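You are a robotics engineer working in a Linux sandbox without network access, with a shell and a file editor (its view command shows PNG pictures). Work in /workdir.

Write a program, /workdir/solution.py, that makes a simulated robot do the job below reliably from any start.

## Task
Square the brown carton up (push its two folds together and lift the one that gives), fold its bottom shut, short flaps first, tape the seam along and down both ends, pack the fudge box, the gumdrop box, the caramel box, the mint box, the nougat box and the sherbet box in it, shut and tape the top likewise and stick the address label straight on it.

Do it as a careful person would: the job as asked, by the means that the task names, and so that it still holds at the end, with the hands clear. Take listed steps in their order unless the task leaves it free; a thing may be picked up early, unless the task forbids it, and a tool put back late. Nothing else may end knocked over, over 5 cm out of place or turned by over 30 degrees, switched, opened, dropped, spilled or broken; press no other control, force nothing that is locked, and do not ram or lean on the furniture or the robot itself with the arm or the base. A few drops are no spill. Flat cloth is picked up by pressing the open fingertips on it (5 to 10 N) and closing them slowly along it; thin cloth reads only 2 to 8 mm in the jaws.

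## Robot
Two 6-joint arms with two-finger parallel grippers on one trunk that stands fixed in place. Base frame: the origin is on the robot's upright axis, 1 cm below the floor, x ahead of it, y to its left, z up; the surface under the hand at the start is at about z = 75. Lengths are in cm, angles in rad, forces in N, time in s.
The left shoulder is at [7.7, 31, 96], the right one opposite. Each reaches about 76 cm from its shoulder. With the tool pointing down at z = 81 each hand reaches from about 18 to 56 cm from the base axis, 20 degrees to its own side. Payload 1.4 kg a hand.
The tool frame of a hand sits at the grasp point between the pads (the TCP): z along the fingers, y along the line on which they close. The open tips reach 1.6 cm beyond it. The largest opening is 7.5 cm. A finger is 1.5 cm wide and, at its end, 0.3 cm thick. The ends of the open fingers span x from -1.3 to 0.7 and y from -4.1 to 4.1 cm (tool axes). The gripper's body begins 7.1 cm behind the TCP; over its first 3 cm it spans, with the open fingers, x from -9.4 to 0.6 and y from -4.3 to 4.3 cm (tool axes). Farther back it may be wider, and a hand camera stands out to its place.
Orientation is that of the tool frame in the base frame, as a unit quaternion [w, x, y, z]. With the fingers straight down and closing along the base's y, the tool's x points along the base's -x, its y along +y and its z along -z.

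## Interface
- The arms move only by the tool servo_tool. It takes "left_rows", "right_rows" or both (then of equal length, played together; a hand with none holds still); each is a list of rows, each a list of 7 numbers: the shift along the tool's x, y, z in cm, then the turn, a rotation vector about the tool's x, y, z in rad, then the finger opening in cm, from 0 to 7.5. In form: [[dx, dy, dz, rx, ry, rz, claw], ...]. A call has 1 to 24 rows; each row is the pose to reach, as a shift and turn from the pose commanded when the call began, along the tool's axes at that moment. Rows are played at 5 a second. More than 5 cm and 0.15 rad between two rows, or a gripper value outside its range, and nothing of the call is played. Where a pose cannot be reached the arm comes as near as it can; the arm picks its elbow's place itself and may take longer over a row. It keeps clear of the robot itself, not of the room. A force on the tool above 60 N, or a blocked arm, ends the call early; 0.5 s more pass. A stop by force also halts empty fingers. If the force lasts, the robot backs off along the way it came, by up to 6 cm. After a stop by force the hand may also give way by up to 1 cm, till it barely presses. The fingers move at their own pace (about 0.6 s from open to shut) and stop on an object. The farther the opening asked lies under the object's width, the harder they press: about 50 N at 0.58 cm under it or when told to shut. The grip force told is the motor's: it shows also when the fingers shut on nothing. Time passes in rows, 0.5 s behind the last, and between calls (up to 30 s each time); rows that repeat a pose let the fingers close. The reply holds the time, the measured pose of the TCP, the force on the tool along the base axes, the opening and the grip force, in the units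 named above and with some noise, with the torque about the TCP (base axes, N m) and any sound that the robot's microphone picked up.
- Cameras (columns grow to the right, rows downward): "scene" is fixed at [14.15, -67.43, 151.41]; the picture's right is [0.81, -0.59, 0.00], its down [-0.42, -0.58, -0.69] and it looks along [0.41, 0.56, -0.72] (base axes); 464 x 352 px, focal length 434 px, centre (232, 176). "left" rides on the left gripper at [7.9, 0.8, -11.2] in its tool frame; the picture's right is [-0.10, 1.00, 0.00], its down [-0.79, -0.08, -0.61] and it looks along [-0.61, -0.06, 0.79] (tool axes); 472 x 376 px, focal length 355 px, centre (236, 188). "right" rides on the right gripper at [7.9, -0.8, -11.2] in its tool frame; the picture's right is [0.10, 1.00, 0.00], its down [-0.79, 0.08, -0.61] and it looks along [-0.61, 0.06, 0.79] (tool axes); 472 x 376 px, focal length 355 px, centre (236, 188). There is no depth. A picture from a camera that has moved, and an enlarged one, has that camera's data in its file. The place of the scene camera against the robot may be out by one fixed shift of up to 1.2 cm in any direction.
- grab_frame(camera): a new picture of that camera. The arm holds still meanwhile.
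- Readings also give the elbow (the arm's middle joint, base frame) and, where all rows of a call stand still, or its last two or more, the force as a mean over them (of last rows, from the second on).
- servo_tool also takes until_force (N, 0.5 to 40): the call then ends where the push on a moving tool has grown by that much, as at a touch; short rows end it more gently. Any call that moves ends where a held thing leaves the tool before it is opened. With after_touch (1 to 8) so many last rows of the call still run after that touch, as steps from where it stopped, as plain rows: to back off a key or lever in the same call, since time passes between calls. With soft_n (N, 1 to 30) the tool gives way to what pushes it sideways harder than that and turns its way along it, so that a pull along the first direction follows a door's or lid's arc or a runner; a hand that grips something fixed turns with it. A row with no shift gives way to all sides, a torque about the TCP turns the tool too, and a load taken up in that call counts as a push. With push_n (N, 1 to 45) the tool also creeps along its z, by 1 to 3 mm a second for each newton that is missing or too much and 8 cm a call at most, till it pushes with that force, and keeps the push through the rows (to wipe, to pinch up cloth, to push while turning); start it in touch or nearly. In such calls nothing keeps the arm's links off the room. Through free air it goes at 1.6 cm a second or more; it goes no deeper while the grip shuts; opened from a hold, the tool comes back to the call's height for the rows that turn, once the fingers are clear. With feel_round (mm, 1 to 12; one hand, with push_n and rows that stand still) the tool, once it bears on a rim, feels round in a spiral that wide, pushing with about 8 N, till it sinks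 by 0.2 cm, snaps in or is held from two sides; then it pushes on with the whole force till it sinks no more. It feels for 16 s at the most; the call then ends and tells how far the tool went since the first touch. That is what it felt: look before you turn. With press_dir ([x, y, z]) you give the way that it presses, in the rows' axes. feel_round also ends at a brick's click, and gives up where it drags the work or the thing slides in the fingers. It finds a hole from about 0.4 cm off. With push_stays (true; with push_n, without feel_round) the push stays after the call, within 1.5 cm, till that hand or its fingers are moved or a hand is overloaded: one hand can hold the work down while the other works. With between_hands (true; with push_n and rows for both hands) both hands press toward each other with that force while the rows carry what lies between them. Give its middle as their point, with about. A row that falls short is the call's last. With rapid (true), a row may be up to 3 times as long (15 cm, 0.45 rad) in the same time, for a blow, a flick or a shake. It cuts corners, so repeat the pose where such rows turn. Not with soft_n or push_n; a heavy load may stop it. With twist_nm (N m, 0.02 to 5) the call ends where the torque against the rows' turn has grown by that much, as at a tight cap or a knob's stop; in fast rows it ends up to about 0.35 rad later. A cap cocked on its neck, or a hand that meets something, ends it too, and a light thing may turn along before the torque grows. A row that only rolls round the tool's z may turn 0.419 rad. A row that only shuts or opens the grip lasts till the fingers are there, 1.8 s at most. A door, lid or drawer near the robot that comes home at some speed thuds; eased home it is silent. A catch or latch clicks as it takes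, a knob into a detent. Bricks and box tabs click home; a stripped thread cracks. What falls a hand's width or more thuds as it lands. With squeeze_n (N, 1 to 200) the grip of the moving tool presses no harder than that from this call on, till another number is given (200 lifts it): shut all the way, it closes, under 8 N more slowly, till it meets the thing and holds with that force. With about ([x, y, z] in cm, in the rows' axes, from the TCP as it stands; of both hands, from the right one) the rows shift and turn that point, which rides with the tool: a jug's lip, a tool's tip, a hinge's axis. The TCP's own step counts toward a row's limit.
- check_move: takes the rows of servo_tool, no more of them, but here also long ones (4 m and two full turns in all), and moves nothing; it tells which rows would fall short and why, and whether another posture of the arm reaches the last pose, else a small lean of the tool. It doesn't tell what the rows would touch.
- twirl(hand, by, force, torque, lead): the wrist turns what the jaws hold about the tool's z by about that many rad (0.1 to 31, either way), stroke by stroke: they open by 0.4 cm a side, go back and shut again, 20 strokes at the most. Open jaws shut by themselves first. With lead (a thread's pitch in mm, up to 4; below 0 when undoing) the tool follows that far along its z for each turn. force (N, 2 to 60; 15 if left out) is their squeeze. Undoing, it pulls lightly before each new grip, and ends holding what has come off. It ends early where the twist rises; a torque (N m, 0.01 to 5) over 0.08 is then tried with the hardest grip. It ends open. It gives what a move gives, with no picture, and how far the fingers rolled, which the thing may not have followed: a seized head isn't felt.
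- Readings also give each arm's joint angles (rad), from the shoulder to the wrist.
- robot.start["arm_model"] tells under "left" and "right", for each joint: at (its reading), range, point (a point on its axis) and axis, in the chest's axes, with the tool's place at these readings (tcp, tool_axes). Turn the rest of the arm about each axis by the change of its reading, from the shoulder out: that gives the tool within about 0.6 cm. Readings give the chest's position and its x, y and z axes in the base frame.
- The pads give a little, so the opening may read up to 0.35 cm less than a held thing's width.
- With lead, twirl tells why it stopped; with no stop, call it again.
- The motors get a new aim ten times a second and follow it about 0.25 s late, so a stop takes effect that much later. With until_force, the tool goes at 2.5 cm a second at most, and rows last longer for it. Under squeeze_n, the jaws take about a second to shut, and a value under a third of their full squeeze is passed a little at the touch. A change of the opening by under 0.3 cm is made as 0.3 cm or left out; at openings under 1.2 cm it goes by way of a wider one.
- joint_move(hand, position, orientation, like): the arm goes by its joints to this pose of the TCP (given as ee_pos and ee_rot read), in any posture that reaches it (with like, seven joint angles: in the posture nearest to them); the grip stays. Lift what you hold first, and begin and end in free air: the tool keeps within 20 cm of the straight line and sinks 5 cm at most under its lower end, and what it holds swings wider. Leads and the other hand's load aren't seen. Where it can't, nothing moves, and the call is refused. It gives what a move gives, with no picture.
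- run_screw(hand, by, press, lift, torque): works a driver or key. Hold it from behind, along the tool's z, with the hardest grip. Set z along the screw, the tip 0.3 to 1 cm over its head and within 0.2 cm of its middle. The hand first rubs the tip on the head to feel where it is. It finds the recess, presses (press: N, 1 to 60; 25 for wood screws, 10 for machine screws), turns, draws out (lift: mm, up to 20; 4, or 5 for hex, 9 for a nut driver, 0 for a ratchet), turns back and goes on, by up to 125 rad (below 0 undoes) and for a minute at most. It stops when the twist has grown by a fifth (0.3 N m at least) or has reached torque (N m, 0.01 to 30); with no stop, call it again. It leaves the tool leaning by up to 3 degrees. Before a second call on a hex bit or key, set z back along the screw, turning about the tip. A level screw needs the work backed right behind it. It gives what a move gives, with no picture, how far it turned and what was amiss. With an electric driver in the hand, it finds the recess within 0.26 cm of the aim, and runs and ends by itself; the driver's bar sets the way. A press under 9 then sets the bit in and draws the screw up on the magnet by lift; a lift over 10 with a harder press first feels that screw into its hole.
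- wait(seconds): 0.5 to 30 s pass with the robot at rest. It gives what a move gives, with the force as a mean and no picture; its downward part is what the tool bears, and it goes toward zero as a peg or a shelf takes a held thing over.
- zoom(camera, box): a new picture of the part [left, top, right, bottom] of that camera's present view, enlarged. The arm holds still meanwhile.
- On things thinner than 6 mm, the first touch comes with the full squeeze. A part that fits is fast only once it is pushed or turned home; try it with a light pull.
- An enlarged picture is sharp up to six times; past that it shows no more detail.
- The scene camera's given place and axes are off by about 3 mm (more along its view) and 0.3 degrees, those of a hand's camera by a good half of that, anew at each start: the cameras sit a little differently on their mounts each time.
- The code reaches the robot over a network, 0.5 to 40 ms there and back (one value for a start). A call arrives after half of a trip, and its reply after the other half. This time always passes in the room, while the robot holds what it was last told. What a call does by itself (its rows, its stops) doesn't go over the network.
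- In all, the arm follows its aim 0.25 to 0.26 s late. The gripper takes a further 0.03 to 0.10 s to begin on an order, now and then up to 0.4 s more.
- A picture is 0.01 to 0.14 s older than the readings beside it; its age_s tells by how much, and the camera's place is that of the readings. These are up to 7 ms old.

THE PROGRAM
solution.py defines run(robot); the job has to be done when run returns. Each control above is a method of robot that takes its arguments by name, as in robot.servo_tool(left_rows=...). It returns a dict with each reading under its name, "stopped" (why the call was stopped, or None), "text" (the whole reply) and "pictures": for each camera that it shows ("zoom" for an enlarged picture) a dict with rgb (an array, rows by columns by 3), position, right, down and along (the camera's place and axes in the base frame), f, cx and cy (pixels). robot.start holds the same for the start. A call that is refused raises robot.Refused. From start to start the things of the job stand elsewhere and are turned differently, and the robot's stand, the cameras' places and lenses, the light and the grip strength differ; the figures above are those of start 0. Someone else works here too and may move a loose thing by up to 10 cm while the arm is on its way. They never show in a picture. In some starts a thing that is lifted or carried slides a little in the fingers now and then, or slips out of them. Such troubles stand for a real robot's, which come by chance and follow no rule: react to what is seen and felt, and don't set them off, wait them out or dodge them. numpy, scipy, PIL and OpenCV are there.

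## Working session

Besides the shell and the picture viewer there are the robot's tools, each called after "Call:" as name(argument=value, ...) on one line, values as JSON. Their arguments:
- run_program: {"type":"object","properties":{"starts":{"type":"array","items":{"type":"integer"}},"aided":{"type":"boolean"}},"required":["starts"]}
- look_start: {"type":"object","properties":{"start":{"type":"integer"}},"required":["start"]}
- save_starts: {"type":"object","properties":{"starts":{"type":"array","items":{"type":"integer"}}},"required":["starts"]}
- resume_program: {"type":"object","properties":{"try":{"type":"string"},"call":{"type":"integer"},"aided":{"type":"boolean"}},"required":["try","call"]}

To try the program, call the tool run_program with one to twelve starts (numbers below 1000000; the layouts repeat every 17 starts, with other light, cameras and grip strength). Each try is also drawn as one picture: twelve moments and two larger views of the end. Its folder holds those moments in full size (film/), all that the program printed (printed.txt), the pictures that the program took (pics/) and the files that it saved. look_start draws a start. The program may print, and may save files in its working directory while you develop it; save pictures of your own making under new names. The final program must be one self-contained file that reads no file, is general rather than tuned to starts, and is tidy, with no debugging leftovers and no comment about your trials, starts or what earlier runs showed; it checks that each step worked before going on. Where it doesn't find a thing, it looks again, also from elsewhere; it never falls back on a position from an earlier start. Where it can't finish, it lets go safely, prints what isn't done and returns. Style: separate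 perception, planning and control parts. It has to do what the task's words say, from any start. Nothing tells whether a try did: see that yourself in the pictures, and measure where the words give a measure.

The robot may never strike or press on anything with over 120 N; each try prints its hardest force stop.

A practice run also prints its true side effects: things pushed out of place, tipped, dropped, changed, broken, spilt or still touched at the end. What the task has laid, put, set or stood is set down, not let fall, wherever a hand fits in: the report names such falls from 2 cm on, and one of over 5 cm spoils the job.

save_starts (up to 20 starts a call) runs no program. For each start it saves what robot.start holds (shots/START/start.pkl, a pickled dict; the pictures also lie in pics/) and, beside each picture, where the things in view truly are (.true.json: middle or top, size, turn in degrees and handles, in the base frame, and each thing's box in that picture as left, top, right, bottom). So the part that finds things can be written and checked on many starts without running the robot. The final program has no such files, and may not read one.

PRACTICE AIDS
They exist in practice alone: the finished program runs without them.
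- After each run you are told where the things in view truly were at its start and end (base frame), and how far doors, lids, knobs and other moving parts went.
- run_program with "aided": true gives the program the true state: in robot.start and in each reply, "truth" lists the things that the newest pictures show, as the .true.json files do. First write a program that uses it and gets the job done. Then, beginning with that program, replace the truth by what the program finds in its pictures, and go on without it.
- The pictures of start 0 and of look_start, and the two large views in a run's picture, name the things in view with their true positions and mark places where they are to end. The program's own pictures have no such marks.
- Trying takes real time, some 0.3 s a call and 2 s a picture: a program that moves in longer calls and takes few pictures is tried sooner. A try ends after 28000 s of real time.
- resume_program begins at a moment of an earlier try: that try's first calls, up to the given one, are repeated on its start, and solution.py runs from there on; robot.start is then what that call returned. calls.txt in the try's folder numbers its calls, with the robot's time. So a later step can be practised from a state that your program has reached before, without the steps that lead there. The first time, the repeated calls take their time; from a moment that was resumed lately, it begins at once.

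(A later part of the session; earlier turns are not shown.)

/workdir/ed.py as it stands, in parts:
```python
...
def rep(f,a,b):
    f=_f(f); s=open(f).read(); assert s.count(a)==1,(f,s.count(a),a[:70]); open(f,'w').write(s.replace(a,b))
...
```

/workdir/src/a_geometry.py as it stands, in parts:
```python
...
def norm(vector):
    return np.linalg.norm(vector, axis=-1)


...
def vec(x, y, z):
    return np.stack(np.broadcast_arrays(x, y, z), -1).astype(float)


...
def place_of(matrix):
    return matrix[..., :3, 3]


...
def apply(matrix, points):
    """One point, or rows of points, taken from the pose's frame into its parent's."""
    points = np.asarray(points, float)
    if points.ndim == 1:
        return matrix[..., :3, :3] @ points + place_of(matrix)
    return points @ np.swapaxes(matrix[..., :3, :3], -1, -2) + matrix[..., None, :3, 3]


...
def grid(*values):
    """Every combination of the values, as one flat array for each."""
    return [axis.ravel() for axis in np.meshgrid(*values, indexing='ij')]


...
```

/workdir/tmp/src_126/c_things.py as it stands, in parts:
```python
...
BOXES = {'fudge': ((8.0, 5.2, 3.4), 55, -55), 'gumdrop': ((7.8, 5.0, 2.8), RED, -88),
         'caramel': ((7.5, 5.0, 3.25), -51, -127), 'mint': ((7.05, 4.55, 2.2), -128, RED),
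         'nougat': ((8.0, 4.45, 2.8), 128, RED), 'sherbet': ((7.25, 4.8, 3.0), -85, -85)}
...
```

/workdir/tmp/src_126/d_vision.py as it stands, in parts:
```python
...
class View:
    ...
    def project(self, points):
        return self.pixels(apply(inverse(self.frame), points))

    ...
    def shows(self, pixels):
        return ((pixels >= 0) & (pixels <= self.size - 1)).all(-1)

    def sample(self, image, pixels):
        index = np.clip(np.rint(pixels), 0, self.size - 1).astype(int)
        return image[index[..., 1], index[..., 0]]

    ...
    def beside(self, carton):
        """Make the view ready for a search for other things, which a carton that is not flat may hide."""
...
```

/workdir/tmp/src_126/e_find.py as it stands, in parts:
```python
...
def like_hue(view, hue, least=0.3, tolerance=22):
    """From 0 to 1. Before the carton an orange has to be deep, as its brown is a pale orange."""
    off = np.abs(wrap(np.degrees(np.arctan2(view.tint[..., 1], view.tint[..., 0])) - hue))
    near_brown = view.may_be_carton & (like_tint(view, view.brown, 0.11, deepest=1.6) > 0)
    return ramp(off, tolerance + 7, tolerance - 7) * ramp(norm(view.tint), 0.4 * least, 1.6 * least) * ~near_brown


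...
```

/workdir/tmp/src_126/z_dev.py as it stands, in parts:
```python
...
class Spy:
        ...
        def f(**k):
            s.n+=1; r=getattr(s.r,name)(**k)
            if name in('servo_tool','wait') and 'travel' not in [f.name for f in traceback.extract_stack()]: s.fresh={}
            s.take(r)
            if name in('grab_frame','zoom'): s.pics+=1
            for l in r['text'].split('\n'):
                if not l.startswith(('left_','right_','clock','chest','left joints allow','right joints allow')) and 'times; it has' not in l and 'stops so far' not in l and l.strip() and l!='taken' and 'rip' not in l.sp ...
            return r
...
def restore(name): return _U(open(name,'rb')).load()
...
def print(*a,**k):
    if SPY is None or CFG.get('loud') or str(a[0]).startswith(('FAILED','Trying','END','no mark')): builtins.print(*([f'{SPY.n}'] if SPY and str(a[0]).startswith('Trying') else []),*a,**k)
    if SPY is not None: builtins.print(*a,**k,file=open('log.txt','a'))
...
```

```bash
cd /workdir && awk '/^class Packer/,/^class Taper/' src/j_job.py; grep -v "let_go\|draw_back\|sync" runs/130_start250/log.txt | grep -A26 "^#15" | cut -c1-170; grep -v "let_go\|draw_back\|sync" runs/130_start250/log.txt | grep -A16 "^#11" | cut -c1-170; grep "sherbet" runs/130_start250/log.txt | cut -c1-150
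```

```text
class Packer(Erector):
    """Puts the boxes into the carton with the left hand."""

    def plan_packing(self, box, packed):
        """The hand leans toward the middle, as the open fingers are wider than the box."""
        arm, carton = self.hands.arm['left'], self.place.carton
        release, panels = box.size[1] + 0.8, carton.blocks()[:8]
        tilt, turn, closer = grid([-6, -3, 0, 3, 6, 9, 12], [0, 180], [0, 0.35, 0.7] if packed.x < 3 else [0])
        goals = (carton.frame @ packed.frame @ shift(closer, 0, 0.3 + 0.07 * np.abs(tilt))
                 @ rot_x(7 * np.sign(packed.y)) @ rot_y(tilt) @ rot_z(turn))
        room, entrance = (self.room(box, carton).plus(panels[::2], spare=0.2).plus(panels[1::2], spare=vec(0, spare, 0.3))
                          for spare in ((0.7, 1) if packed.x < 3 else (2, 2)))
        index, pick, put = plan_transfer(arm, box, goals, -0.006 * np.abs(tilt) - 0.15 * closer,
                                         self.room_round(box), room, release, neat=True)
        load = box_load(box, inverse(put) @ goals[index])
        return pick, load, plan_entry(arm, carton, put, max(1.8, 4.4 - packed.table), entrance, release), put

    def pack_box(self, name):
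        hands, place = self.hands, self.place
        box = self.eyes.look_at_box(name)
        if place.carton.holds(box):
            return
        if self.needs_tipping(name):
            return self.fetch_box(name, busy_ground(self.packing_area()))
        packed = packing_place(place.carton, box)
        try:
            pick, load, entry, put = self.plan_packing(box, packed)
        except NoWay:
            if place.carton.is_near(self.packing_spot, 6, 12):
                return self.fetch_box(name, busy_ground(self.packing_area()))
            return self.set_on_spot(self.packing_spot)
        with self.carrying_box(name, 'left', pick, load):
            hands.travel('left', entry[0], self.room(box), step=3)
            hands.move(left=entry[1:], step=1.5)
            by_the_wall = pose(place.carton.way(0, 0.4 * np.sign(packed.y), 0.3)) @ entry[-1]
            trim = pose(place_of(entry[-1] - hands.tool('left')) * [1, 1, 0.5])
            hands.move(left=trim @ [by_the_wall, by_the_wall, put], step=0.8)
            if place_of(hands.tool('left') - put)[2] > 2 + self.tried[name, 'put']:
                self.tried[name, 'put'] += 1
                hands.move(left=entry[::-1], step=1.5)
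                raise Trouble(f'the {name} box does not go down into its place')
        place.boxes[name] = box.set_at(place.carton.frame @ packed.frame)
        hands.grip(left=hands.opening('left') + 1)
        hands.move(left=[shift(z=2) @ trim @ put, *entry[-2::-1]], step=2)

    def pack(self, name):
        place = self.place
        self.until(lambda: place.carton.holds(place.boxes[name]) and place.boxes[name] not in self.eyes.fallen,
                   lambda: self.pack_box(name), tries=8)
        carton, box = place.carton, place.boxes.pop(name)
        box = box.set_at(inverse(carton.frame) @ box.frame)
        if norm(box.place - packing_place(carton, box).place) < 2:
            place.carton = replace(carton, contents=(*carton.contents, box))
        else:
            place.carton = replace(carton, strays=(*carton.strays, box))
        self.eyes.look_at_carton(['left'], x=1, y=1, yaw=3)


class Taper(GunHandler, Erector):
#15 pack the nouga @1084 2s
   1089 sherbet (61.2,22.2,144) [7.2 4.8 3. ] (array([ 6.7,  3.6, -0. ]), 60, [4.8, 7.2, 3.0])
   1092 . lower:4 | l tip 6.0 24.7 5.8 lag -0.1 -0.3 -0.2 F -1 1 1 g7.5/0
   1093 . lower:4 | l tip 5.6 24.1 4.6 lag 0.2 -0.0 0.1 F 2 1 1 g7.5/0
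   1094 . lower:4 | l tip 5.8 24.3 4.1 lag 0.2 0.1 0.5 F -4 -2 -0 g7.5/0
   1095 . lower:4 | l tip 6.1 24.4 1.1 lag 0.1 0.1 0.1 F -4 -1 1 g7.5/0
   [1107] stopped in row 1 (left hand): the held thing left the tool; the commanded pose is now the measured one
   1109 . take_box:11 | l tip 5.4 24.2 5.9 lag 0.4 0.1 0.9 F -0 1 -2 g5.0/5
   1110 gripped [(4.97, 5.0), (7.51, 0.0)]
   1113 . pack_box:16 | l tip 8.0 3.2 6.2 lag 0.4 -0.0 0.8 F 0 -1 1 g5.0/5
   1114 . pack_box:19 | l tip 8.3 3.2 5.2 lag 0.4 -0.1 0.3 F 1 0 2 g5.0/5
   1116 . pack_box:26 | l tip 5.1 1.5 22.3 lag 0.2 0.1 0.0 F 1 -0 -0 g6.0/0
  1120 see(42.8,5.2,-36) c88 N2 F-3 L-15 | T(43.2,4.9,-37) t0 c88 ft-4 lt-16
   1120 in: f[ 7.4  3.6 -2.7]2/0 g[-1.  -3.4 -3.2]-2/3 c[7.2 3.6 0.6]-1/0 m[ 8.3 -3.4 -3.3]-1/0 n[-1.9  3.1 -3.2]1/4 s[ 0.8 17.5 -3.7]-58/0
#16 pack the sherb @1120 2s
   1126 . take_between_tips:11 | l tip -0.2 8.9 6.3 lag 0.2 -0.1 0.5 F 3 4 -2 g0.0/36 | r tip -0.2 -9.0 6.5 lag 0.2 0.2 0.2 F -0 -2 -1 g0.0/37
   1128 . shift_standing:6 | l tip 8.5 -1.2 6.4 lag -1.4 -4.4 1.2 F -3 9 0 g0.0/35 | r tip 8.8 -18.7 6.7 lag 0.8 1.4 1.7 F -2 -7 -3 g0.0/36
   1129 . shift_standing:9 | l tip -0.4 8.7 6.4 lag -1.2 -4.3 1.2 F -4 6 -1 g0.0/36 | r tip -0.1 -8.8 6.8 lag 0.7 1.3 1.6 F -0 -7 -4 g0.0/37
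   1130 . shift_standing:10 | l tip 0.1 12.0 6.6 lag 0.1 -0.0 0.2 F -3 -2 1 g0.0/35 | r tip -0.3 -11.9 6.6 lag 0.2 -0.0 0.2 F 1 0 -2 g0.0/37
  1137 see(44.3,-7.9,-36) c88 N2 F-3 L-15 | T(44.5,-8.1,-37) t0 c88 ft-4 lt-16
   1141 . take_between_tips:11 | l tip 8.4 9.2 6.7 lag 0.0 -0.4 0.1 F 4 1 -2 g0.0/40 | r tip -8.6 -8.9 6.8 lag 0.1 0.1 0.0 F -1 -2 1 g0.0/36
   1142 . shift_standing:6 | l tip 8.9 8.7 6.9 lag -0.2 -1.1 -0.2 F -5 -1 2 g0.0/40 | r tip -8.9 -8.3 6.7 lag 0.4 0.3 0.1 F 2 -1 1 g0.0/36
   1143 . shift_standing:9 | l tip 8.4 8.8 6.8 lag -0.1 -1.1 -0.1 F -3 -0 2 g0.0/39 | r tip -8.7 -9.0 6.6 lag 0.4 0.4 0.2 F 1 -0 -0 g0.0/36
   1144 . shift_standing:10 | l tip 8.7 11.2 6.7 lag -0.1 0.1 0.1 F -6 -3 2 g0.0/39 | r tip -8.8 -11.8 6.7 lag 0.1 0.1 0.1 F -1 1 1 g0.0/36
  1151 see(44.5,-8.4,-41) c88 N3 F-3 L-15 | T(44.3,-8.2,-42) t0 c88 lt-16
   1154 . take_flap:6 | l tip -5.6 9.2 15.6 lag 0.0 -0.2 0.1 F 0 -1 1 g4.5/0
   1156 . crease_held:7 | l tip -5.7 9.0 15.4 lag -3.7 -0.5 -4.3 F 1 -0 10 g0.3/51
#11 pack the fudge @773 2s
   778 gumdrop (51.7,26.2,-6) [7.7 5.  2.8] (array([-0.5,  0.3, -0. ]), -1, [5.0, 7.8, 2.8])
   783 . lower:4 | l tip -4.5 23.0 5.3 lag -0.0 -0.1 -0.0 F -1 -1 1 g7.5/0
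   784 . lower:4 | l tip -4.6 22.9 4.4 lag 0.1 -0.0 0.2 F -2 -0 2 g7.5/0
   785 . lower:4 | l tip -4.6 22.9 4.1 lag 0.2 0.1 0.2 F -0 -0 1 g7.5/0
   786 . lower:4 | l tip -4.4 23.0 2.5 lag 0.1 0.0 -1.9 F -5 -2 10 g7.5/0
Trying again: a finger has come down on the gumdrop box
   795 gumdrop (51.7,26.2,-6) [7.7 4.9 2.8] (array([-0.5,  0.3, -0. ]), -1, [5.0, 7.8, 2.8])
   799 . lower:4 | l tip -4.7 22.9 5.1 lag 0.1 0.0 0.2 F -0 -1 1 g7.5/0
   800 . lower:4 | l tip -4.7 22.8 4.4 lag 0.3 0.1 0.3 F -1 -0 0 g7.5/0
   801 . lower:4 | l tip -4.6 22.9 4.0 lag 0.3 0.2 0.4 F -5 -2 1 g7.5/0
   802 . lower:4 | l tip -4.1 23.1 2.6 lag -0.1 -0.0 -1.8 F -2 1 11 g7.5/0
Trying again: a finger has come down on the gumdrop box
   811 gumdrop (51.6,26.2,-5) [7.7 4.9 2.8] (array([-0.5,  0.3, -0. ]), 0, [5.0, 7.8, 2.8])
   815 . lower:4 | l tip -4.3 23.0 5.5 lag -0.2 -0.1 -0.2 F -0 0 1 g7.5/0
   816 . lower:4 | l tip -4.8 22.8 4.3 lag 0.0 0.1 0.1 F 1 1 1 g7.5/0
   817 . lower:4 | l tip -4.5 23.0 4.0 lag -0.1 -0.0 0.1 F -4 -1 1 g7.5/0
   246 sherbet (59.8,-8.3,111) [7.4 4.9 3. ] (array([  8. , -13.1,   0. ]), 22, [4.8, 7.2, 3.0])
Trying again: a finger has come down on the sherbet box
   263 sherbet (60.0,-8.5,113) [7.1 4.7 2.9] (array([  8.2, -13.3,  -0. ]), 24, [4.8, 7.2, 3.0])
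   1089 sherbet (61.2,22.2,144) [7.2 4.8 3. ] (array([ 6.7,  3.6, -0. ]), 60, [4.8, 7.2, 3.0])
```

```bash
cd /workdir && awk '/^class Labeller/,/^class Job/' src/j_job.py; grep -v "let_go\|draw_back\|sync" runs/130_start246/log.txt | grep -A40 "^#19" | cut -c1-200
```

```text
class Labeller(Erector):
    """Sticks the label on the carton's top. Its glue takes only where it is pressed."""
    DAB = 8

    def take_label(self, pick):
        hands, label = self.hands, self.place.label
        hands.grip(right=4)
        hands.travel('right', pose(label.way(-4.5, 0, 0)) @ pick, self.room())
        if not self.eyes.still_there(self.eyes.close_up(place_of(label.face), 30), label, lambda view: like_paper(view, label)):
            raise Trouble('the label has been moved')
        for pinch in pose(label.way([0, -0.4, -0.8], 0, 0)) @ pick:
            hands.move(right=pinch, step=1)
            hands.pinch('right')
            hands.wait(0.5)
            if hands.opening('right') < 0.2:
                return hands.move(right=peeling(label, pinch, [2, 4, 6, 9.5]), step=0.6)
            hands.grip(right=4)
        raise Trouble('the fingers catch on the label feeder')

    def bring_label(self, tools):
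        """To the first of these poses. It would cling to an opened finger, so it stays pinched even after trouble."""
        room = self.room().plus(self.place.carton.blocks(), spare=5)
        try:
            self.give_way('left', tools)
            self.hands.travel('right', tools[0], room, step=3)
        except Trouble:
            self.hands.travel('left', ASIDE['left'], self.room())
            self.hands.travel('right', tools[0], room, step=3)

    def lay_label(self, goal, put):
        """Unroll it from its far end; gives it as it lies, and the pinch.

        It is looked at just before its middle touches and sticks, and laid anew if it is askew.
        """
        hands, tilt = self.hands, np.degrees(np.arccos(abs(put[2, 1])))
        touching = (LABEL_FREE - Label.LENGTH / 2) * sin(tilt)
        heights = [8.5, *np.linspace(6.2, touching + 0.8, 5)]
        self.bring_label(peeling(goal, put, [heights[0] + 2, *heights, 0]))
        for tries_left in (3, 2, 1, 0):
            hands.move(right=peeling(goal, put, heights), step=0.6)
            label = goal
            with contextlib.suppress(Trouble):
                label = self.eyes.look_at_laid_label(replace(goal, height=goal.height + 0.5, bent=tilt))
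            if label.is_near(goal, 1, 2.5) or not tries_left:
                break
            hands.move(right=peeling(goal, put, heights[::-1]), step=0.6)
            put = righted(hands.arm['right'], put, label, goal)
        hands.move(right=peeling(goal, put, 1), step=0.6)
        return goal.moved_to(label.frame), put

    def moved_with_carton(self, goal):
        """The label's goal, followed up if the arm has brushed the carton on its way to the feeder."""
        before = self.place.carton
        with contextlib.suppress(Trouble):
            if not self.eyes.look_at_carton(['left']).is_near(before, 0.8, 2.5):
                return goal.moved_to(self.place.carton.frame @ inverse(before.frame) @ goal.frame)
        self.place.carton = before
        return goal

    def stick_label(self):
        hands = self.hands
        self.eyes.look_at_carton()
        self.eyes.look_at_label()
        try:
            planned, pick, put, pin = plan_labelling(hands.arm, self.place)
        except NoWay:
            self.set_on_spot(self.top_spot.moved_to(self.top_spot.frame @ shift(-4)))
            raise
        self.take_label(pick)
        goal = self.moved_with_carton(planned)
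        label, pinch = self.lay_label(goal, righted(hands.arm['right'], put, planned, goal))
        self.hold_down('left', fingertip_at(label.point(LABEL_PIN, 0, label.height), pin), 8, 0, 4)
        hands.gap['right'], hands.pinching['right'] = 1.4, False
        tools = [blend(pinch, pose(place_of(pinch), put[:3, :3]), part) for part in (0, 0, 0, 0.6, 1, 1)]
        hands.move(right=pose(label.way([0, 0, 0, -2, -4, -4], 0, [1.3, 1.5, 1.5, 1.8, 2.5, 5])) @ tools, step=0.5)
        self.lift_off('left', 4)
        self.clear_hands()
        return self.eyes.look_at_laid_label(label)

    def steady_carton(self, hand, others):
        """Hold it by a corner, out of the way of the other hand's poses: on a slippery table, dabs would make it creep."""
        arms, carton = self.hands.arm, self.place.carton
        corner = carton.point(SIDE[hand] * (carton.length / 2 - 1.5), -6, carton.top)
        with contextlib.suppress(NoWay):
            hold = plan_hold(arms[hand], corner, replace(self.room(carton), balls=arms[OTHER[hand]].swept(others)), 11, 4)
            self.hold_down(hand, hold, 11, 0, 4)

    def press_label_on(self, label):
        """Dab it all over, away from where it already sticks and from its middle line outward; strokes would drag the carton."""
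        hands = self.hands
        hand, tool = plan_dabbing(hands.arm, self.place, label, self.DAB)
        tools = np.concatenate([fingertip_at(label.point(way * np.linspace(5.1, -5.1, 10), across, label.height), tool)
                                for across, way in zip((0, 1.1, 2.2, 3.2, -1.1, -2.2, -3.2), itertools.cycle((1, -1)))])
        above, pressed = shift(z=2) @ tools, hands.pressing(hand, tools, -self.DAB * UP)
        self.clear_hands()
        self.steady_carton(OTHER[hand], [*above[::3], *pressed[::3]])
        hands.grip(**{hand: 0})
        hands.travel(hand, fingertip_at(label.point(LABEL_PIN, 0, label.height + 4), tool), self.room())
        hands.move(**{hand: np.stack([above, tools, pressed, pressed, pressed, tools, above], 1)}, step=1.4)
        hands.draw_back(hand, 4, UP)
        self.lift_off(OTHER[hand], 4)

    def label(self):
        label = self.persist(self.stick_label)
        on_carton = inverse(self.place.carton.frame) @ label.frame
        for _ in range(2):
            self.persist(lambda: self.press_label_on(label))
            carton, dabbed = self.eyes.look_at_carton(label=label), label
            label = self.eyes.look_at_laid_label(label.moved_to(carton.frame @ on_carton))
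            if label.is_near(dabbed, 1.5, 8):
                break
        if abs(wrap(label.yaw - carton.yaw, 180)) > 6:
            raise Trouble('the label is askew')


class Job(Folder, Packer, Taper, Labeller):
#19 tape the top @1229 3s
  1234 see(43.7,-6.2,-40) c89 N90 R100 F90 L92 | T(43.6,-6.3,-41) t0 c89 bt90 ft90 lt94 rt90
   1239 label (58.3,-50.5,-42.6) b0 (array([ 58.2, -50.7,  82.9]), -42.0, [82.3, 82.4])
   1243 . take_label:7 | r tip 35.7 -25.6 7.4 lag 0.0 0.1 0.2 F -2 1 1 g4.0/0
   1246 . take_label:11 | r tip 38.2 -25.7 17.0 lag -0.1 0.1 0.0 F -0 1 -2 g0.0/50
  1249 see(43.5,-6.2,-41) c89 N90 R100 F90 L92 | T(43.6,-6.3,-41) t0 c89 bt90 ft90 lt94
   1252 . lay_label:10 | r tip -3.5 2.6 12.9 lag -0.1 0.2 0.3 F 0 -0 0 g0.0/50
   1255 label (46.6,-4.0,-40.8) b28 (array([46.9, -4.3, 87.5]), -40.0, [85.3, 88.7])
   1256 . lay_label:18 | r tip -3.8 2.5 11.5 lag -0.1 0.3 -0.1 F -0 -2 1 g0.0/50
Trying again: a goal is out of the left arm's reach
  1269 see(43.5,-6.0,-40) c89 N90 R100 F90 L92 | T(43.6,-6.2,-41) t0 c89 bt90 ft90 lt94 rt90
Trying again: the label is not to be seen
  1294 see(43.5,-6.1,-41) c89 N90 R100 F90 L92 | T(43.5,-6.2,-41) t0 c89 bt90 ft90 lt94 rt90
Trying again: the label is not to be seen
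FAILED stick the label on 1314 Trouble('the label is not to be seen') look_for:2337 < look_at_label:2397 < g:3665 < g:3699 < stick_label:3516
   1315 end T(43.5,-6.2,-41) t0 c89 bt90 rt90
```

```bash
cd /workdir && grep -v "let_go\|draw_back\|sync\|lower:4" runs/130_start250/log.txt | awk '/^#12/,/^#15/' | cut -c1-170;  grep -v "let_go\|draw_back\|sync\|lower:4" runs/130_start250/log.txt | awk '/^#1 /,/^#2 /' | grep -v " \. " | cut -c1-150; ./show look_at_box; ./show find_box; ./show find_boxes; ./show like_box; grep -n "BOXES\b" src/[c-i]*.py; ./show survey | tail -32
```

```text
#12 pack the gumdr @917 14s
   922 caramel (61.0,22.3,-38) [7.6 5.1 3.3] (array([-0.6,  0.4,  0. ]), 0, [5.0, 7.5, 3.2])
   937 caramel (60.5,21.9,-44) [7.1 3.1 4.7] (array([-1. , -0. ,  0.8]), -6, [5.0, 7.5, 3.2])
Trying again: the caramel box has been moved
   948 caramel (61.2,22.4,-39) [7.6 5.1 3.3] (array([-0.4,  0.4,  0. ]), -1, [5.0, 7.5, 3.2])
   953 caramel (61.1,22.3,-37) [7.5 5.  3.3] (array([-0.4,  0.4,  0. ]), 1, [5.0, 7.5, 3.2])
   957 . drag_box:5 | l tip 4.2 24.8 3.0 lag -1.2 -0.7 -1.5 F 1 -1 4 g0.0/38
   959 . drag_box:7 | l tip -17.3 17.5 1.9 lag -0.6 -0.2 -0.0 F 2 0 -1 g0.0/39
   960 . drag_box:8 | l tip -15.6 18.8 7.2 lag 0.0 0.0 0.1 F 0 0 -2 g0.0/38
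   971 caramel (37.6,33.8,-49) [6.4 4.3 2.8] (array([-23.9,  11.9,  -0.2]), -11, [5.0, 7.5, 3.2])
   989 . take_box:11 | l tip -21.1 19.7 6.7 lag 0.2 0.3 0.2 F 0 -0 -2 g4.5/3
   990 gripped [(4.48, 2.8), (7.51, 0.0)]
   992 . pack_box:16 | l tip 8.2 -2.5 4.9 lag 0.5 -0.1 0.7 F -2 -0 2 g4.5/3
   993 . pack_box:19 | l tip 9.1 -3.0 2.0 lag 0.2 0.2 0.0 F -0 -0 2 g4.5/4
   995 . pack_box:26 | l tip 4.9 -1.5 21.8 lag 0.2 0.1 0.3 F -4 -1 -2 g5.5/0
  999 see(42.8,5.3,-36) c88 N2 F-3 L-15 | T(43.2,4.9,-37) t0 c88 ft-4 lt-16
   999 in: f[ 7.4  3.6 -2.8]2/0 g[-1.  -3.4 -3.3]-2/3 c[ 4.6 24.6 -3.7]-2/0
#13 pack the caram @999 16s
Trying again: the box is not to be seen
Trying again: the box is not to be seen
   1039 mint (48.2,-3.0,-36) [7.  4.5 2.2] (array([ 0.5, -0.2, -0.2]), 1, [4.5, 7.0, 2.2])
  1042 see(42.9,5.1,-35) c88 N3 F-6 L-15 | T(43.2,4.9,-37) t0 c88 ft-4 lt-16
   1042 in: f[ 7.4  3.6 -2.8]2/0 g[-1.  -3.4 -3.3]-2/3 c[ 4.6 24.6 -3.7]-2/0 m[ 8.3 -3.4 -3.4]-1/0
#14 pack the mint  @1042 8s
   1047 nougat (53.0,35.1,-174) [8.1 4.5 2.8] (array([-0.6,  0.3,  0. ]), 0, [4.4, 8.0, 2.8])
   1074 . take_box:11 | l tip -8.5 30.8 5.7 lag 0.3 0.2 0.6 F 1 1 -2 g4.3/4
   1075 gripped [(4.32, 4.0), (7.51, 0.0)]
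   1077 . pack_box:16 | l tip -1.4 2.8 4.8 lag 0.2 0.0 0.4 F 3 0 -1 g4.3/4
   1078 . pack_box:19 | l tip -1.1 3.0 1.3 lag 0.1 -0.1 0.2 F 0 1 1 g4.3/4
   1080 . pack_box:26 | l tip -0.1 1.5 21.7 lag -0.1 0.0 0.2 F 7 -0 2 g5.3/0
  1084 see(42.9,5.2,-35) c88 F-5 L-15 | T(43.2,4.9,-37) t0 c88 ft-4 lt-16
   1084 in: f[ 7.4  3.6 -2.8]2/0 g[-1.  -3.4 -3.3]-2/3 c[ 4.6 24.6 -3.7]-2/0 m[ 8.3 -3.4 -3.4]-1/0 n[-1.9  3.1 -3.3]1/4
#15 pack the nouga @1084 2s
#1 lay the tape g @91 2s
   96 nougat (27.8,21.0,67) [8.  4.4 2.8] (array([-0.4,  0.1, -0. ]), 1, [4.4, 8.0, 2.8])
   123 gripped [(4.35, 3.3), (5.99, 0.2)]
   137 fudge (34.3,10.6,15) [7.9 5.2 3.4] (array([-0.3,  0.2, -0. ]), 0, [5.2, 8.0, 3.4])
   162 gripped [(5.13, 3.6), (5.99, 0.1)]
   175 gumdrop (49.3,21.8,-32) [7.8 5.  2.8] (array([-0.5,  0.3,  0. ]), 0, [5.0, 7.8, 2.8])
   198 gripped [(4.97, 3.3), (5.99, 0.0)]
   211 mint (60.4,10.2,39) [7.  4.5 2.2] (array([-0.3,  0.5, -0. ]), 1, [4.5, 7.0, 2.2])
   235 gripped [(4.48, 4.0), (5.99, 0.0)]
   246 sherbet (59.8,-8.3,111) [7.4 4.9 3. ] (array([  8. , -13.1,   0. ]), 22, [4.8, 7.2, 3.0])
Trying again: a finger has come down on the sherbet box
   263 sherbet (60.0,-8.5,113) [7.1 4.7 2.9] (array([  8.2, -13.3,  -0. ]), 24, [4.8, 7.2, 3.0])
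   281 gripped [(5.0, 4.1), (7.48, 0.2)]
   302 caramel (60.7,20.0,-13) [7.6 5.1 3.3] (array([0. , 0.3, 0.1]), -2, [5.0, 7.5, 3.2])
#2 make room for  @302 16s
# i_eyes.py
    def look_at_box(self, name):
        """If it is not found, it will next be looked for on another part of the table."""
        place, box = self.place, self.place.boxes[name]
        if box.table > place.table + 1.5:
            box = self.lose(replace(box, table=place.table))
        fallen, others = box in self.fallen, place.things(place.boxes[name])
        inside = fallen and place.carton.other_end_shut and norm(box.place - place.carton.place) < 18 and self.look_into_carton(name)
        try:
            place.boxes[name] = inside or self.look_for(box, lambda reach, views: find_box(name, box, reach, views, others, fallen),
                                                        HANDS if box.y < 5 else ('left', 'left'), 0)
        except Trouble:
            place.boxes[name] = self.lose(replace(box, x=50, y=next(self.table_parts)))
            raise
        return place.boxes[name]
# e_find.py
def find_box(name, expected, reach, views, others, fallen=False):
    """The named box within reach of where it is expected. Only one that has fallen may lie on other boxes.

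    It is taken to lie flat on the table unless something else fits clearly better.
    """
    size, hue, _ = BOXES[name]
    guesses = around(expected, reach, 1, [0])
    free = distance_to([thing for thing in others if not (fallen and isinstance(thing, Box))], guesses.place + UP) > 1.2
    if not free.any():
        return None
    guesses = replace(guesses, x=guesses.x[free], y=guesses.y[free], yaw=expected.yaw)
    seed, contrast = best_contrast(guesses, views, [like_hue(view, hue) for view in views],
                                   np.vstack([ring(1.3, 2), ring(2.6, 1.5)]), ring(6.5, 2, 16))
    if contrast < 0.1:
        return None
    spread = dict(x=1.2, y=1.2, yaw=50, scale=0.02 if fallen else 0.05)
    lies = [(replace(seed, scale=expected.scale if fallen else 1., shape=tuple(shape)), spread, weight)
            for shape, weight in zip(np.take(size, [(0, 1, 2), (0, 2, 1), (1, 2, 0)]), (1, 0.83, 0.8))]
    if fallen and distance_to(others, seed.place + UP) < 4:
        lies.append((replace(lies[0][0], table=seed.table + 2.5), dict(spread, table=0.8), 0.95))
    fits = [fit_seed(box, leeway, views, lambda view: like_box(view, name, seed.place)) for box, leeway, _ in lies]
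    return fits[np.argmax([score * weight for (_, score), (_, _, weight) in zip(fits, lies)])][0]
# e_find.py
def like_box(view, name, place):
    """Likeness to the box's two colours or, less so, to its white; the print on it is filled in. Glare tells nothing."""
    _, hue, band_hue = BOXES[name]
    ground = np.where(view.hidden, view.table_light, view.light)
    table_light = np.percentile(view.sample(ground, view.project(place + ring(7.5, 0, 24))), 60)
    white = np.maximum(0.7 * ramp(view.light - table_light, 0.03, 0.13), 0.5 * (view.light > GLARE)) * (norm(view.tint) < 0.25)
    likeness = np.maximum.reduce([like_hue(view, hue), like_hue(view, band_hue), white])
    size = int(0.5 * view.focal / norm(place_of(view.frame) - place)) * 2 + 1
    return 2 * cv2.morphologyEx(likeness, cv2.MORPH_CLOSE, cv2.getStructuringElement(cv2.MORPH_ELLIPSE, (size, size))) - 1
src/c_things.py:182:BOXES = {'fudge': ((8.0, 5.2, 3.4), 55, -55), 'gumdrop': ((7.8, 5.0, 2.8), RED, -88),
src/e_find.py:125:    _, hue, band_hue = BOXES[name]
src/e_find.py:139:    size, hue, _ = BOXES[name]
src/i_eyes.py:103:            for hand in {'left' if name in BOXES else 'right' for name in missing}:
src/i_eyes.py:127:        for name in sorted(set(BOXES) - set(place.boxes), key=PLAINEST_FIRST.index):
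src/i_eyes.py:131:        found = {'tape gun': place.gun, 'label': place.label, **dict.fromkeys(BOXES), **place.boxes}
        width, height = self.overview.size
        shots = [self.shoot('scene', [left * width, top * height, (left + 0.6) * width, (top + 0.6) * height])
                 for left, top in zip(*grid([0, 0.4], [0, 0.4]))]
        sides = []
        for hand in HANDS:
            side = SIDE[hand]
            corners = [(17, 10), (17, -10), (-17, 10), (-17, -10), (17, 10), (17, -10), (-10, 0), (10, 0), (0, 0)]
            shots += self.tour(hand, [carton.point(side * along, across, 0) for along, across in corners], (25, 45), room)
            beside = [(-7, 30), (8, 28), (20, 18), (-2, 42), (14, 40)]
            hands.grip(**{hand: OPEN})
            sides += self.tour(hand, [carton.place + [ahead, -side * out, 0] for ahead, out in beside], (33, 48), room)
            hands.travel(hand, REST[hand], room)
        place.carton, miss = calibration.fit(shots, carton)
        if miss > 0.25:
            raise Trouble('the cameras do not agree on where the carton lies')
        hands.arm = {hand: calibration.arm(hand) for hand in HANDS}
        views = [calibration.view(shot).beside(place.carton) for shot in shots + sides]
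        front = find_edge(place.carton.place + 6 * Y, 180, -np.arange(16, 45, 0.7), 40, views)
        place.board = Board(front.x, front.y, front.table, front.yaw + 180)
        for ahead, out in ((0, 30), (20, 25), (-10, 40), (10, 50)):
            missing = self.find_things(views)
            for hand in {'left' if name in BOXES else 'right' for name in missing}:
                targets = [carton.place + [ahead + step, -SIDE[hand] * out, 0] for step in (-8, 8)]
                views += [calibration.view(shot).beside(place.carton) for shot in self.tour(hand, targets, (30, 55), room)]
            if not missing:
                return self.find_edges(views)
        raise Trouble('not found: ' + ', '.join(missing))
# j_job.py
    def survey(self):
        self.eyes.survey()
        self.spot, self.top_spot = (plan_closing_spot(self.hands.arm, self.place, upright) for upright in (False, True))
        self.packing_spot = plan_packing_spot(self.hands.arm, self.place)
```

```bash
cd /workdir && ./show plan_labelling; grep -n "out of the" -B12 -A3 src/f_planning.py src/h_control.py | grep -v '^--' | cut -d- -f3- | head -60
```

```text
# g_plans.py
def plan_labelling(arms, place):
    """The label as it is to lie beside the seam, the right hand's pinch at the feeder and there, and the left one's pin."""
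    label, carton = place.label, place.carton
    tilt, slant, flip, turn, half = grid([20, 25, 30, 35], np.arange(-60, 61, 7.5), [0, 180], [0, 180], [-1, 1])
    x, y, _ = carton.point(0, half * 0.23 * carton.width, 0).T
    goals = Label(x, y, place.table, carton.yaw + turn, height=carton.top)
    picks, puts = label_pinch(label.face, tilt, slant, flip), label_pinch(goals.face, tilt, slant, flip)
    paths = [np.stack([pose(lying.way(along, 0, up)) @ pinch for along, up in ((-4.5, 0), (0, 0), (2, 8), (-4, 5))], 1)
             for lying, pinch in ((label, picks), (goals, shift(z=0.8) @ puts))]
    rooms = room_of(place, label).plus(label.blocks()[:1]), room_of(place)
    comfort = np.minimum(*(rate_paths(arms['right'], path, room, 0) for path, room in zip(paths, rooms)))
    merit = np.minimum(comfort, 0.15) - 0.006 * tilt - 0.002 * np.abs(slant)
    for spare, best in itertools.product((4, 2, 0), np.argsort(-merit)[:np.isfinite(merit).sum()]):
        middles, radii = arms['right'].swept(paths[1][best, [0, 1, 3]], 2)
        room = replace(room_of(place), balls=(middles, radii + spare * np.minimum(radii / 2, 1)))
        with contextlib.suppress(NoWay):
            pin = plan_hold(arms['left'], apply(goals.face[best], LABEL_PIN * X), room, 8, 4)
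            return goals.moved_to(goals.frame[best]), picks[best], puts[best], pin
    raise NoWay('there is no way to bring the label onto the carton')
    def pressing(self, hand, tool, force):
        return self.arm[hand].exerting(tool, (force, FINGERTIP))

    def wait(self, seconds):
        self.call('wait', seconds=seconds)

    def move(self, step=3., turn=0.13, **goals):
        """Straight through the poses given for each hand, by at most `step` and `turn` a row."""
        corners = {hand: [self.order[hand]] for hand in goals}
        for hand, tools in goals.items():
            joints, margins = self.arm[hand].solve(np.reshape(tools, (-1, 4, 4)))
            if margins.min() < -0.15:
src/h_control.py:87:                raise Trouble(f'a pose is out of the {hand} arm\'s reach')
            corners[hand] += list(self.ideal[hand].tool(np.clip(joints, *JOINT_RANGE)))
        self.play(in_steps(corners, step, turn))

    def draw_back(self, hand, distance, way=None):
        """Along the fingers or the given way, as far as the arm can."""
        tool = self.tool(hand)
        tools = pose(np.outer(np.linspace(0, distance, 9), -tool[:3, 2] if way is None else unit(way))) @ tool
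        self.move(**{hand: tools[max(0, np.cumprod(self.arm[hand].solve(tools)[1] > -0.02).sum() - 1)]}, step=2)

    def travel(self, hand, goal, room, step=4.5):
        """To a tool pose or a posture, round whatever is in the room."""
        arm = self.arm[hand]
        if goal.ndim == 2:
            goal, margin = arm.solve(goal)
            if margin < -0.03:
src/h_control.py:212:                raise Trouble(f'a goal is out of the {hand} arm\'s reach')
        if hand in self.adrift:
            self.aim_anew(hand, self.read_pose(hand))
        start, goal = np.clip([self.ordered_joints(hand), goal], *JOINT_RANGE)
```

```bash
cd /workdir && export PYTHONPATH=$PYTHONPATH:.:tmp OMP_NUM_THREADS=1 OPENBLAS_NUM_THREADS=1 && sed -n 180,186p src/c_things.py; ./show find_things; ./show like_hue; ./show best_contrast; grep -n "tint" src/d_vision.py src/d_w_calib.py src/i_eyes.py; sed -n '/^class View/,/def project/p' src/d_vision.py; ls runs/130_start250/look0* | head -12 | tr '\n' ' '; W=400 python lk.py 130:250 246 302
```

```text
RED = -7
# In the order of packing: the usual size, the hue of the box and that of the band on it.
BOXES = {'fudge': ((8.0, 5.2, 3.4), 55, -55), 'gumdrop': ((7.8, 5.0, 2.8), RED, -88),
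         'caramel': ((7.5, 5.0, 3.25), -51, -127), 'mint': ((7.05, 4.55, 2.2), -128, RED),
         'nougat': ((8.0, 4.45, 2.8), 128, RED), 'sherbet': ((7.25, 4.8, 3.0), -85, -85)}
PLAINEST_FIRST = ('fudge', 'nougat', 'sherbet', 'caramel', 'mint', 'gumdrop')   # whose hue is on no other box

# i_eyes.py
    def find_things(self, views):
        """Look for what is not found yet; gives the names of what is still missing."""
        place, (x, y, table) = self.place, self.place.carton.place
        place.gun = place.gun or find_gun(Gun(x - 13, y - 40, table, 0), 21, 60, views)
        place.label = place.label or find_label(Label(x + 20, y - 28, table, 0), 18, views)
        for name in sorted(set(BOXES) - set(place.boxes), key=PLAINEST_FIRST.index):
            box = find_box(name, Box(x + 5, y + 25, table, 0), 36, views, place.things())
            if box:
                place.boxes[name] = box
        found = {'tape gun': place.gun, 'label': place.label, **dict.fromkeys(BOXES), **place.boxes}
        return [name for name, thing in found.items() if not thing]
# e_find.py
def like_hue(view, hue, least=0.3, tolerance=22):
    """From 0 to 1. Before the carton an orange has to be deep, as its brown is a pale orange."""
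    off = np.abs(wrap(np.degrees(np.arctan2(view.tint[..., 1], view.tint[..., 0])) - hue))
    near_brown = view.may_be_carton & (like_tint(view, view.brown, 0.11, deepest=1.6) > 0)
    return ramp(off, tolerance + 7, tolerance - 7) * ramp(norm(view.tint), 0.4 * least, 1.6 * least) * ~near_brown
# e_find.py
def best_contrast(guesses, views, images, inside, outside):
    """The guess for which the images, over all views, are highest at `inside` against `outside`."""
    points = apply(guesses.frame, np.vstack([inside, outside])).astype(np.float32)
    total, count = np.zeros((2, len(points)))
    for view, image in zip(views, images):
        pixels = view.project(points)
        values = np.where(view.shows(pixels), view.sample(np.where(view.hidden, np.nan, image), pixels), np.nan)
        steps = np.clip(values[:, :len(inside)] - values[:, len(inside):], -1, 1)
        total, count = total + np.nansum(steps, 1), count + np.isfinite(steps).sum(1)
    contrast = total / (count + 0.25 * len(inside) * np.sqrt(len(views)))
    best = (contrast * np.sqrt(count)).argmax()
    return guesses.moved_to(guesses.frame[best]), contrast[best]
src/d_vision.py:16:    A tint is (log red/green, log blue/green): shading hardly changes it.
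src/d_vision.py:24:        self.tint = self.level[..., ::2] - self.level[..., 1:2]
src/d_w_calib.py:42:        unlearnt = np.median(view.tint, (0, 1)), view.brown, view.table_light
src/d_w_calib.py:44:        view.tint -= view.grey
src/d_w_calib.py:71:                colours = view.sample(np.dstack([view.tint + view.grey, view.light]), pixels)
class View:
    """A picture, its camera's pose, and where the robot may be in the way.

    A tint is (log red/green, log blue/green): shading hardly changes it.
    """

    def __init__(self, picture, frame):
        self.frame, self.focal = frame, picture['f']
        self.centre = np.array([picture['cx'], picture['cy']]) - 0.5
        self.level = np.log(cv2.GaussianBlur(picture['rgb'].astype(np.float32), (0, 0), 0.8) + 4)
        self.light = self.level.max(-1)
        self.tint = self.level[..., ::2] - self.level[..., 1:2]
        self.size = np.array(self.light.shape[::-1])
        self.hidden = np.zeros(self.light.shape, bool)
        self.may_be_carton = ~self.hidden
        self.grey, self.brown, self.table_light = np.zeros(2), CARTON_TINT, np.median(self.light)

    def rays(self, pixels):
        """Unit directions in the camera's frame."""
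        slope = (pixels - self.centre) / self.focal
        return unit(vec(slope[..., 0], slope[..., 1], 1))

    def pixels(self, seen):
        """Pixels of points given in the camera's frame."""
        return seen[..., :2] / np.maximum(seen[..., 2:], 0.1) * self.focal + self.centre

    def project(self, points):
runs/130_start250/look0076.pkl runs/130_start250/look0081.pkl runs/130_start250/look0096.pkl runs/130_start250/look0137.pkl runs/130_start250/look0175.pkl runs/130_start250/look0211.pkl runs/130_start250/look0246.pkl runs/130_start250/look0263.pkl runs/130_start250/look0302.pkl runs/130_start250/look0307.pkl runs/130_start250/look0319.pkl runs/130_start250/look0344.pkl 
```

View /workdir/tmp/m.png

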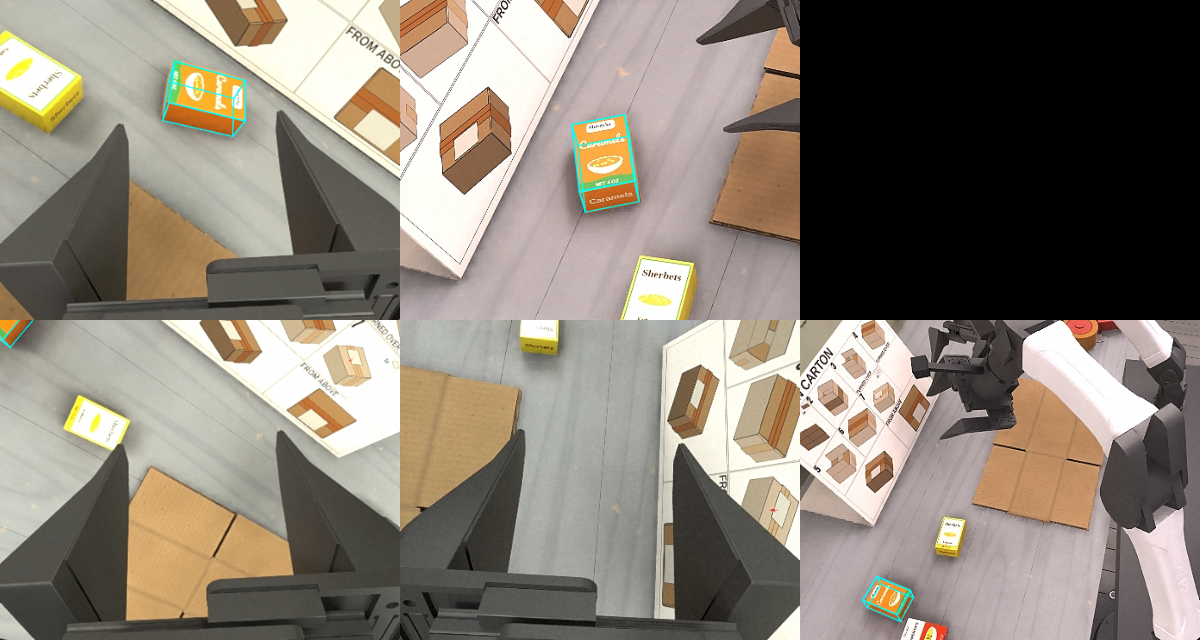

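```bash
cd /workdir && export PYTHONPATH=$PYTHONPATH:.:tmp OMP_NUM_THREADS=1 OPENBLAS_NUM_THREADS=1 && cat lk.py | head -20; ./show look_into_carton; ./show look_at_laid_label; ./show plan_hold; ./show fit_seed; grep -n "def view" -A8 src/i_eyes.py; python - <<'EOF'
from ed import *
rep('e_','def find_box(name,','''def hue_shares(box, views):
    """For each kind of box, how much of this one's outline is filled with that kind's hue."""
    points = apply(box.middle, vec(*grid(*[np.linspace(-0.42, 0.42, count) for count in (10, 7, 4)])) * box.size)
    shares = {}
    for name, (_, hue, _) in BOXES.items():
        seen = [view.sample(np.where(view.hidden, 0, like_hue(view, hue)), pixels) * view.shows(pixels)
                for view in views for pixels in [view.project(points)]]
        shares[name] = np.mean(seen)
    return shares


def find_box(name,''')
EOF
./build; cat > tmp/v3.py <<'EOF'
from S import *
import glob,sys,pickle
from multiprocessing import Pool
def one(f):
    try: d=restore(f)
    except Exception: return
    if d['name']!='look_at_box' or d['r'] is None: return
    n=d['a'][0]; b=d['r']; views=[d['cal'].view(s).beside(d['before'].carton) for s in d['shots']]
    t=d['truth'].get(n+' box'); err=norm(place_of(b.middle)-apply(d['G'],t['centre'])) if t else -1
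    s=hue_shares(b,views); o=max((k for k in s if k!=n),key=s.get)
    return n,s[n],o,s[o],err,f[5:]
if __name__=='__main__':
    fs=sorted(glob.glob('runs/130_start*/look*.pkl')+glob.glob('runs/129_start*/look*.pkl')+glob.glob('runs/126_start*/look*.pkl'))
    R=[r for r in Pool(2).map(one,fs,20) if r]
    for n in BOXES:
        v=sorted([r for r in R if r[0]==n],key=lambda r:r[1]/(r[3]+1e-4)); print(n,len(v),'median own %.2f other %.2f'%(np.median([r[1] for r in v]),np.median([r[3] for r in v])),'min own %.3f'%min(r[1] for r in v if r[4]<2))
        for r in v[:5]: print('    %.3f %s %.3f err %.1f %s'%r[1:])
EOF
time timeout 500 python tmp/v3.py
```

```text
"""lk.py RUN[:start] call... [L]: montage of logged looks with the result drawn -> tmp/m.png (L: likeness too)"""
from S import *
W=int(os.environ.get("W",330)); rows=[]; like='L' in sys.argv
for n in sys.argv[1:]:
    if n=='L': continue
    if ':' in n or not rows and n[0]=='0': d=sorted(glob.glob('runs/'+n.replace(':','_start')+('' if ':' in n else '*')))[-1]; continue
    L=restore(f'{d}/look{int(n):04d}.pkl'); ims=[]; lk=[]; r=L['r']
    if not hasattr(r,'faces'): r={'look_at_gun':L['before'].gun,'look_at_label':L['before'].label}.get(L['name'],L['before'].carton)
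    for s in L['shots'][-3:]:
        v=L['cal'].view(s); ims.append(cv2.resize(draw(v,[] if os.environ.get('RAW') else [r],s.picture['rgb'][...,::-1].copy()),(W,W*4//5)))
        if like:
            l=sight_carton(v).likeness if isinstance(r,Carton) else like_gun(v) if isinstance(r,Gun) else like_paper(v,r) if isinstance(r,Label) else like_box(v.beside(L['before'].carton),L['a'][0],r.place)
            lk.append(cv2.resize(draw(v,[r],np.dstack([np.uint8(127*(l+1))]*3)),(W,W*4//5)))
    for im in (ims,lk):
        if im: rows.append(np.hstack(im+[im[0]*0]*(3-len(im))))
cv2.imwrite('tmp/m.png',np.vstack(rows))
# i_eyes.py
    def look_into_carton(self, name):
        """The named box, if it lies in the open carton."""
        carton, views = self.place.carton, []
        for _ in range(3):
            views += self.glance('left', carton.place, (32, 46), views, steepness=62)
        expected = self.place.boxes[name].set_at(carton.frame @ shift(z=2 * CARD))
        packed = [box.set_at(carton.frame @ box.frame) for box in carton.contents]
        found = find_box(name, expected, 11, [view.beside(carton) for view in views], packed, fallen=True)
        return found if found and carton.holds(found) else None
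# i_eyes.py
    def look_at_laid_label(self, expected):
        middle, views = place_of(expected.face), []
        for _ in range(2):
            views += self.glance('left', middle, (19, 34), views, steepness=25)
            label = find_laid_label(expected, views + [self.close_up(middle, 26)])
            if label:
                return label
        raise Trouble('the label is not on the carton')
# f_planning.py
def plan_hold(arm, point, room, force, height, least=0.):
    """The pose in which a shut fingertip presses down on the point, after it has come down from the height."""
    return plan_touch(arm, [pose(point), pose(point + height * UP)], room, -force * UP, least=least)[0]
# e_find.py
def fit_seed(seed, spread, views, likeness):
    """Fit a roughly found thing; gives it and its score, or None if the pictures do not bear it out."""
    sightings = [Sighting(view, likeness(view)) for view in best_views(seed, views)]
    if not sightings:
        return None, 0
    thing, score = search(seed, spread, sightings)
    thing = refine(thing, {name: 3 if name == 'yaw' else sigma / 3 for name, sigma in spread.items()}, sightings)
    if np.median([agreement(thing, sighting)[0] for sighting in sightings]) < 0.7:
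        return None, 0
    return thing, score
25:    def view(self, camera, box=None):
26-        return self.calibration.view(self.shoot(camera, box))
27-
28-    def close_up(self, point, size):
29-        """The scene camera's view of about so many cm round a point."""
30-        whole = self.overview
31-        half = whole.size / 2 * min(1., whole.focal * size / norm(point - place_of(whole.frame)) / whole.size[1])
32-        middle = np.clip(whole.project(point), half, whole.size - half)
33-        return self.view('scene', [*(middle - half), *(middle + half)])
fudge 82 median own 0.36 other 0.04 min own 0.146
    0.351 sherbet 0.114 err 2.9 129_start229/look0185.pkl
    0.285 caramel 0.070 err 0.4 129_start239/look0640.pkl
    0.350 caramel 0.082 err 0.4 126_start222/look1034.pkl
    0.392 sherbet 0.080 err 2.6 129_start229/look0180.pkl
    0.255 caramel 0.046 err 0.2 129_start233/look0773.pkl
gumdrop 69 median own 0.40 other 0.06 min own 0.146
    0.146 sherbet 0.205 err 2.0 130_start250/look0859.pkl
    0.259 caramel 0.150 err 0.6 130_start250/look0778.pkl
    0.263 caramel 0.148 err 0.6 130_start250/look0795.pkl
    0.274 caramel 0.141 err 0.6 130_start250/look0811.pkl
    0.279 caramel 0.136 err 0.6 130_start250/look0827.pkl
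caramel 84 median own 0.62 other 0.13 min own 0.187
    0.056 mint 0.218 err 26.7 130_start250/look0971.pkl
    0.269 sherbet 0.571 err 1.3 130_start250/look0937.pkl
    0.304 sherbet 0.549 err 0.6 130_start250/look0948.pkl
    0.294 sherbet 0.497 err 0.6 130_start250/look0953.pkl
    0.242 sherbet 0.363 err 0.7 130_start250/look0922.pkl
mint 75 median own 0.44 other 0.16 min own 0.242
    0.256 gumdrop 0.183 err 0.6 130_start250/look1039.pkl
    0.301 gumdrop 0.179 err 0.1 126_start228/look0865.pkl
    0.379 gumdrop 0.220 err 0.4 129_start232/look0823.pkl
    0.429 gumdrop 0.238 err 0.3 126_start226/look0705.pkl
    0.242 gumdrop 0.133 err 0.3 126_start217/look0761.pkl
nougat 113 median own 0.57 other 0.05 min own 0.258
    0.405 gumdrop 0.122 err 0.2 129_start238/look0191.pkl
    0.343 gumdrop 0.078 err 0.4 130_start250/look0096.pkl
    0.548 gumdrop 0.104 err 0.4 130_start248/look0277.pkl
    0.284 gumdrop 0.053 err 0.6 130_start250/look1047.pkl
    0.271 gumdrop 0.050 err 0.4 126_start222/look0149.pkl
sherbet 88 median own 0.40 other 0.01 min own 0.157
    0.504 caramel 0.456 err 9.3 130_start244/look0239.pkl
    0.680 caramel 0.441 err 15.3 130_start250/look0246.pkl
    0.657 caramel 0.330 err 15.6 130_start250/look0263.pkl
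    0.382 caramel 0.177 err 7.6 130_start250/look1089.pkl
    0.407 caramel 0.075 err 0.1 129_start239/look0220.pkl
real	0m56.810s
user	1m39.573s
sys	0m5.360s
```

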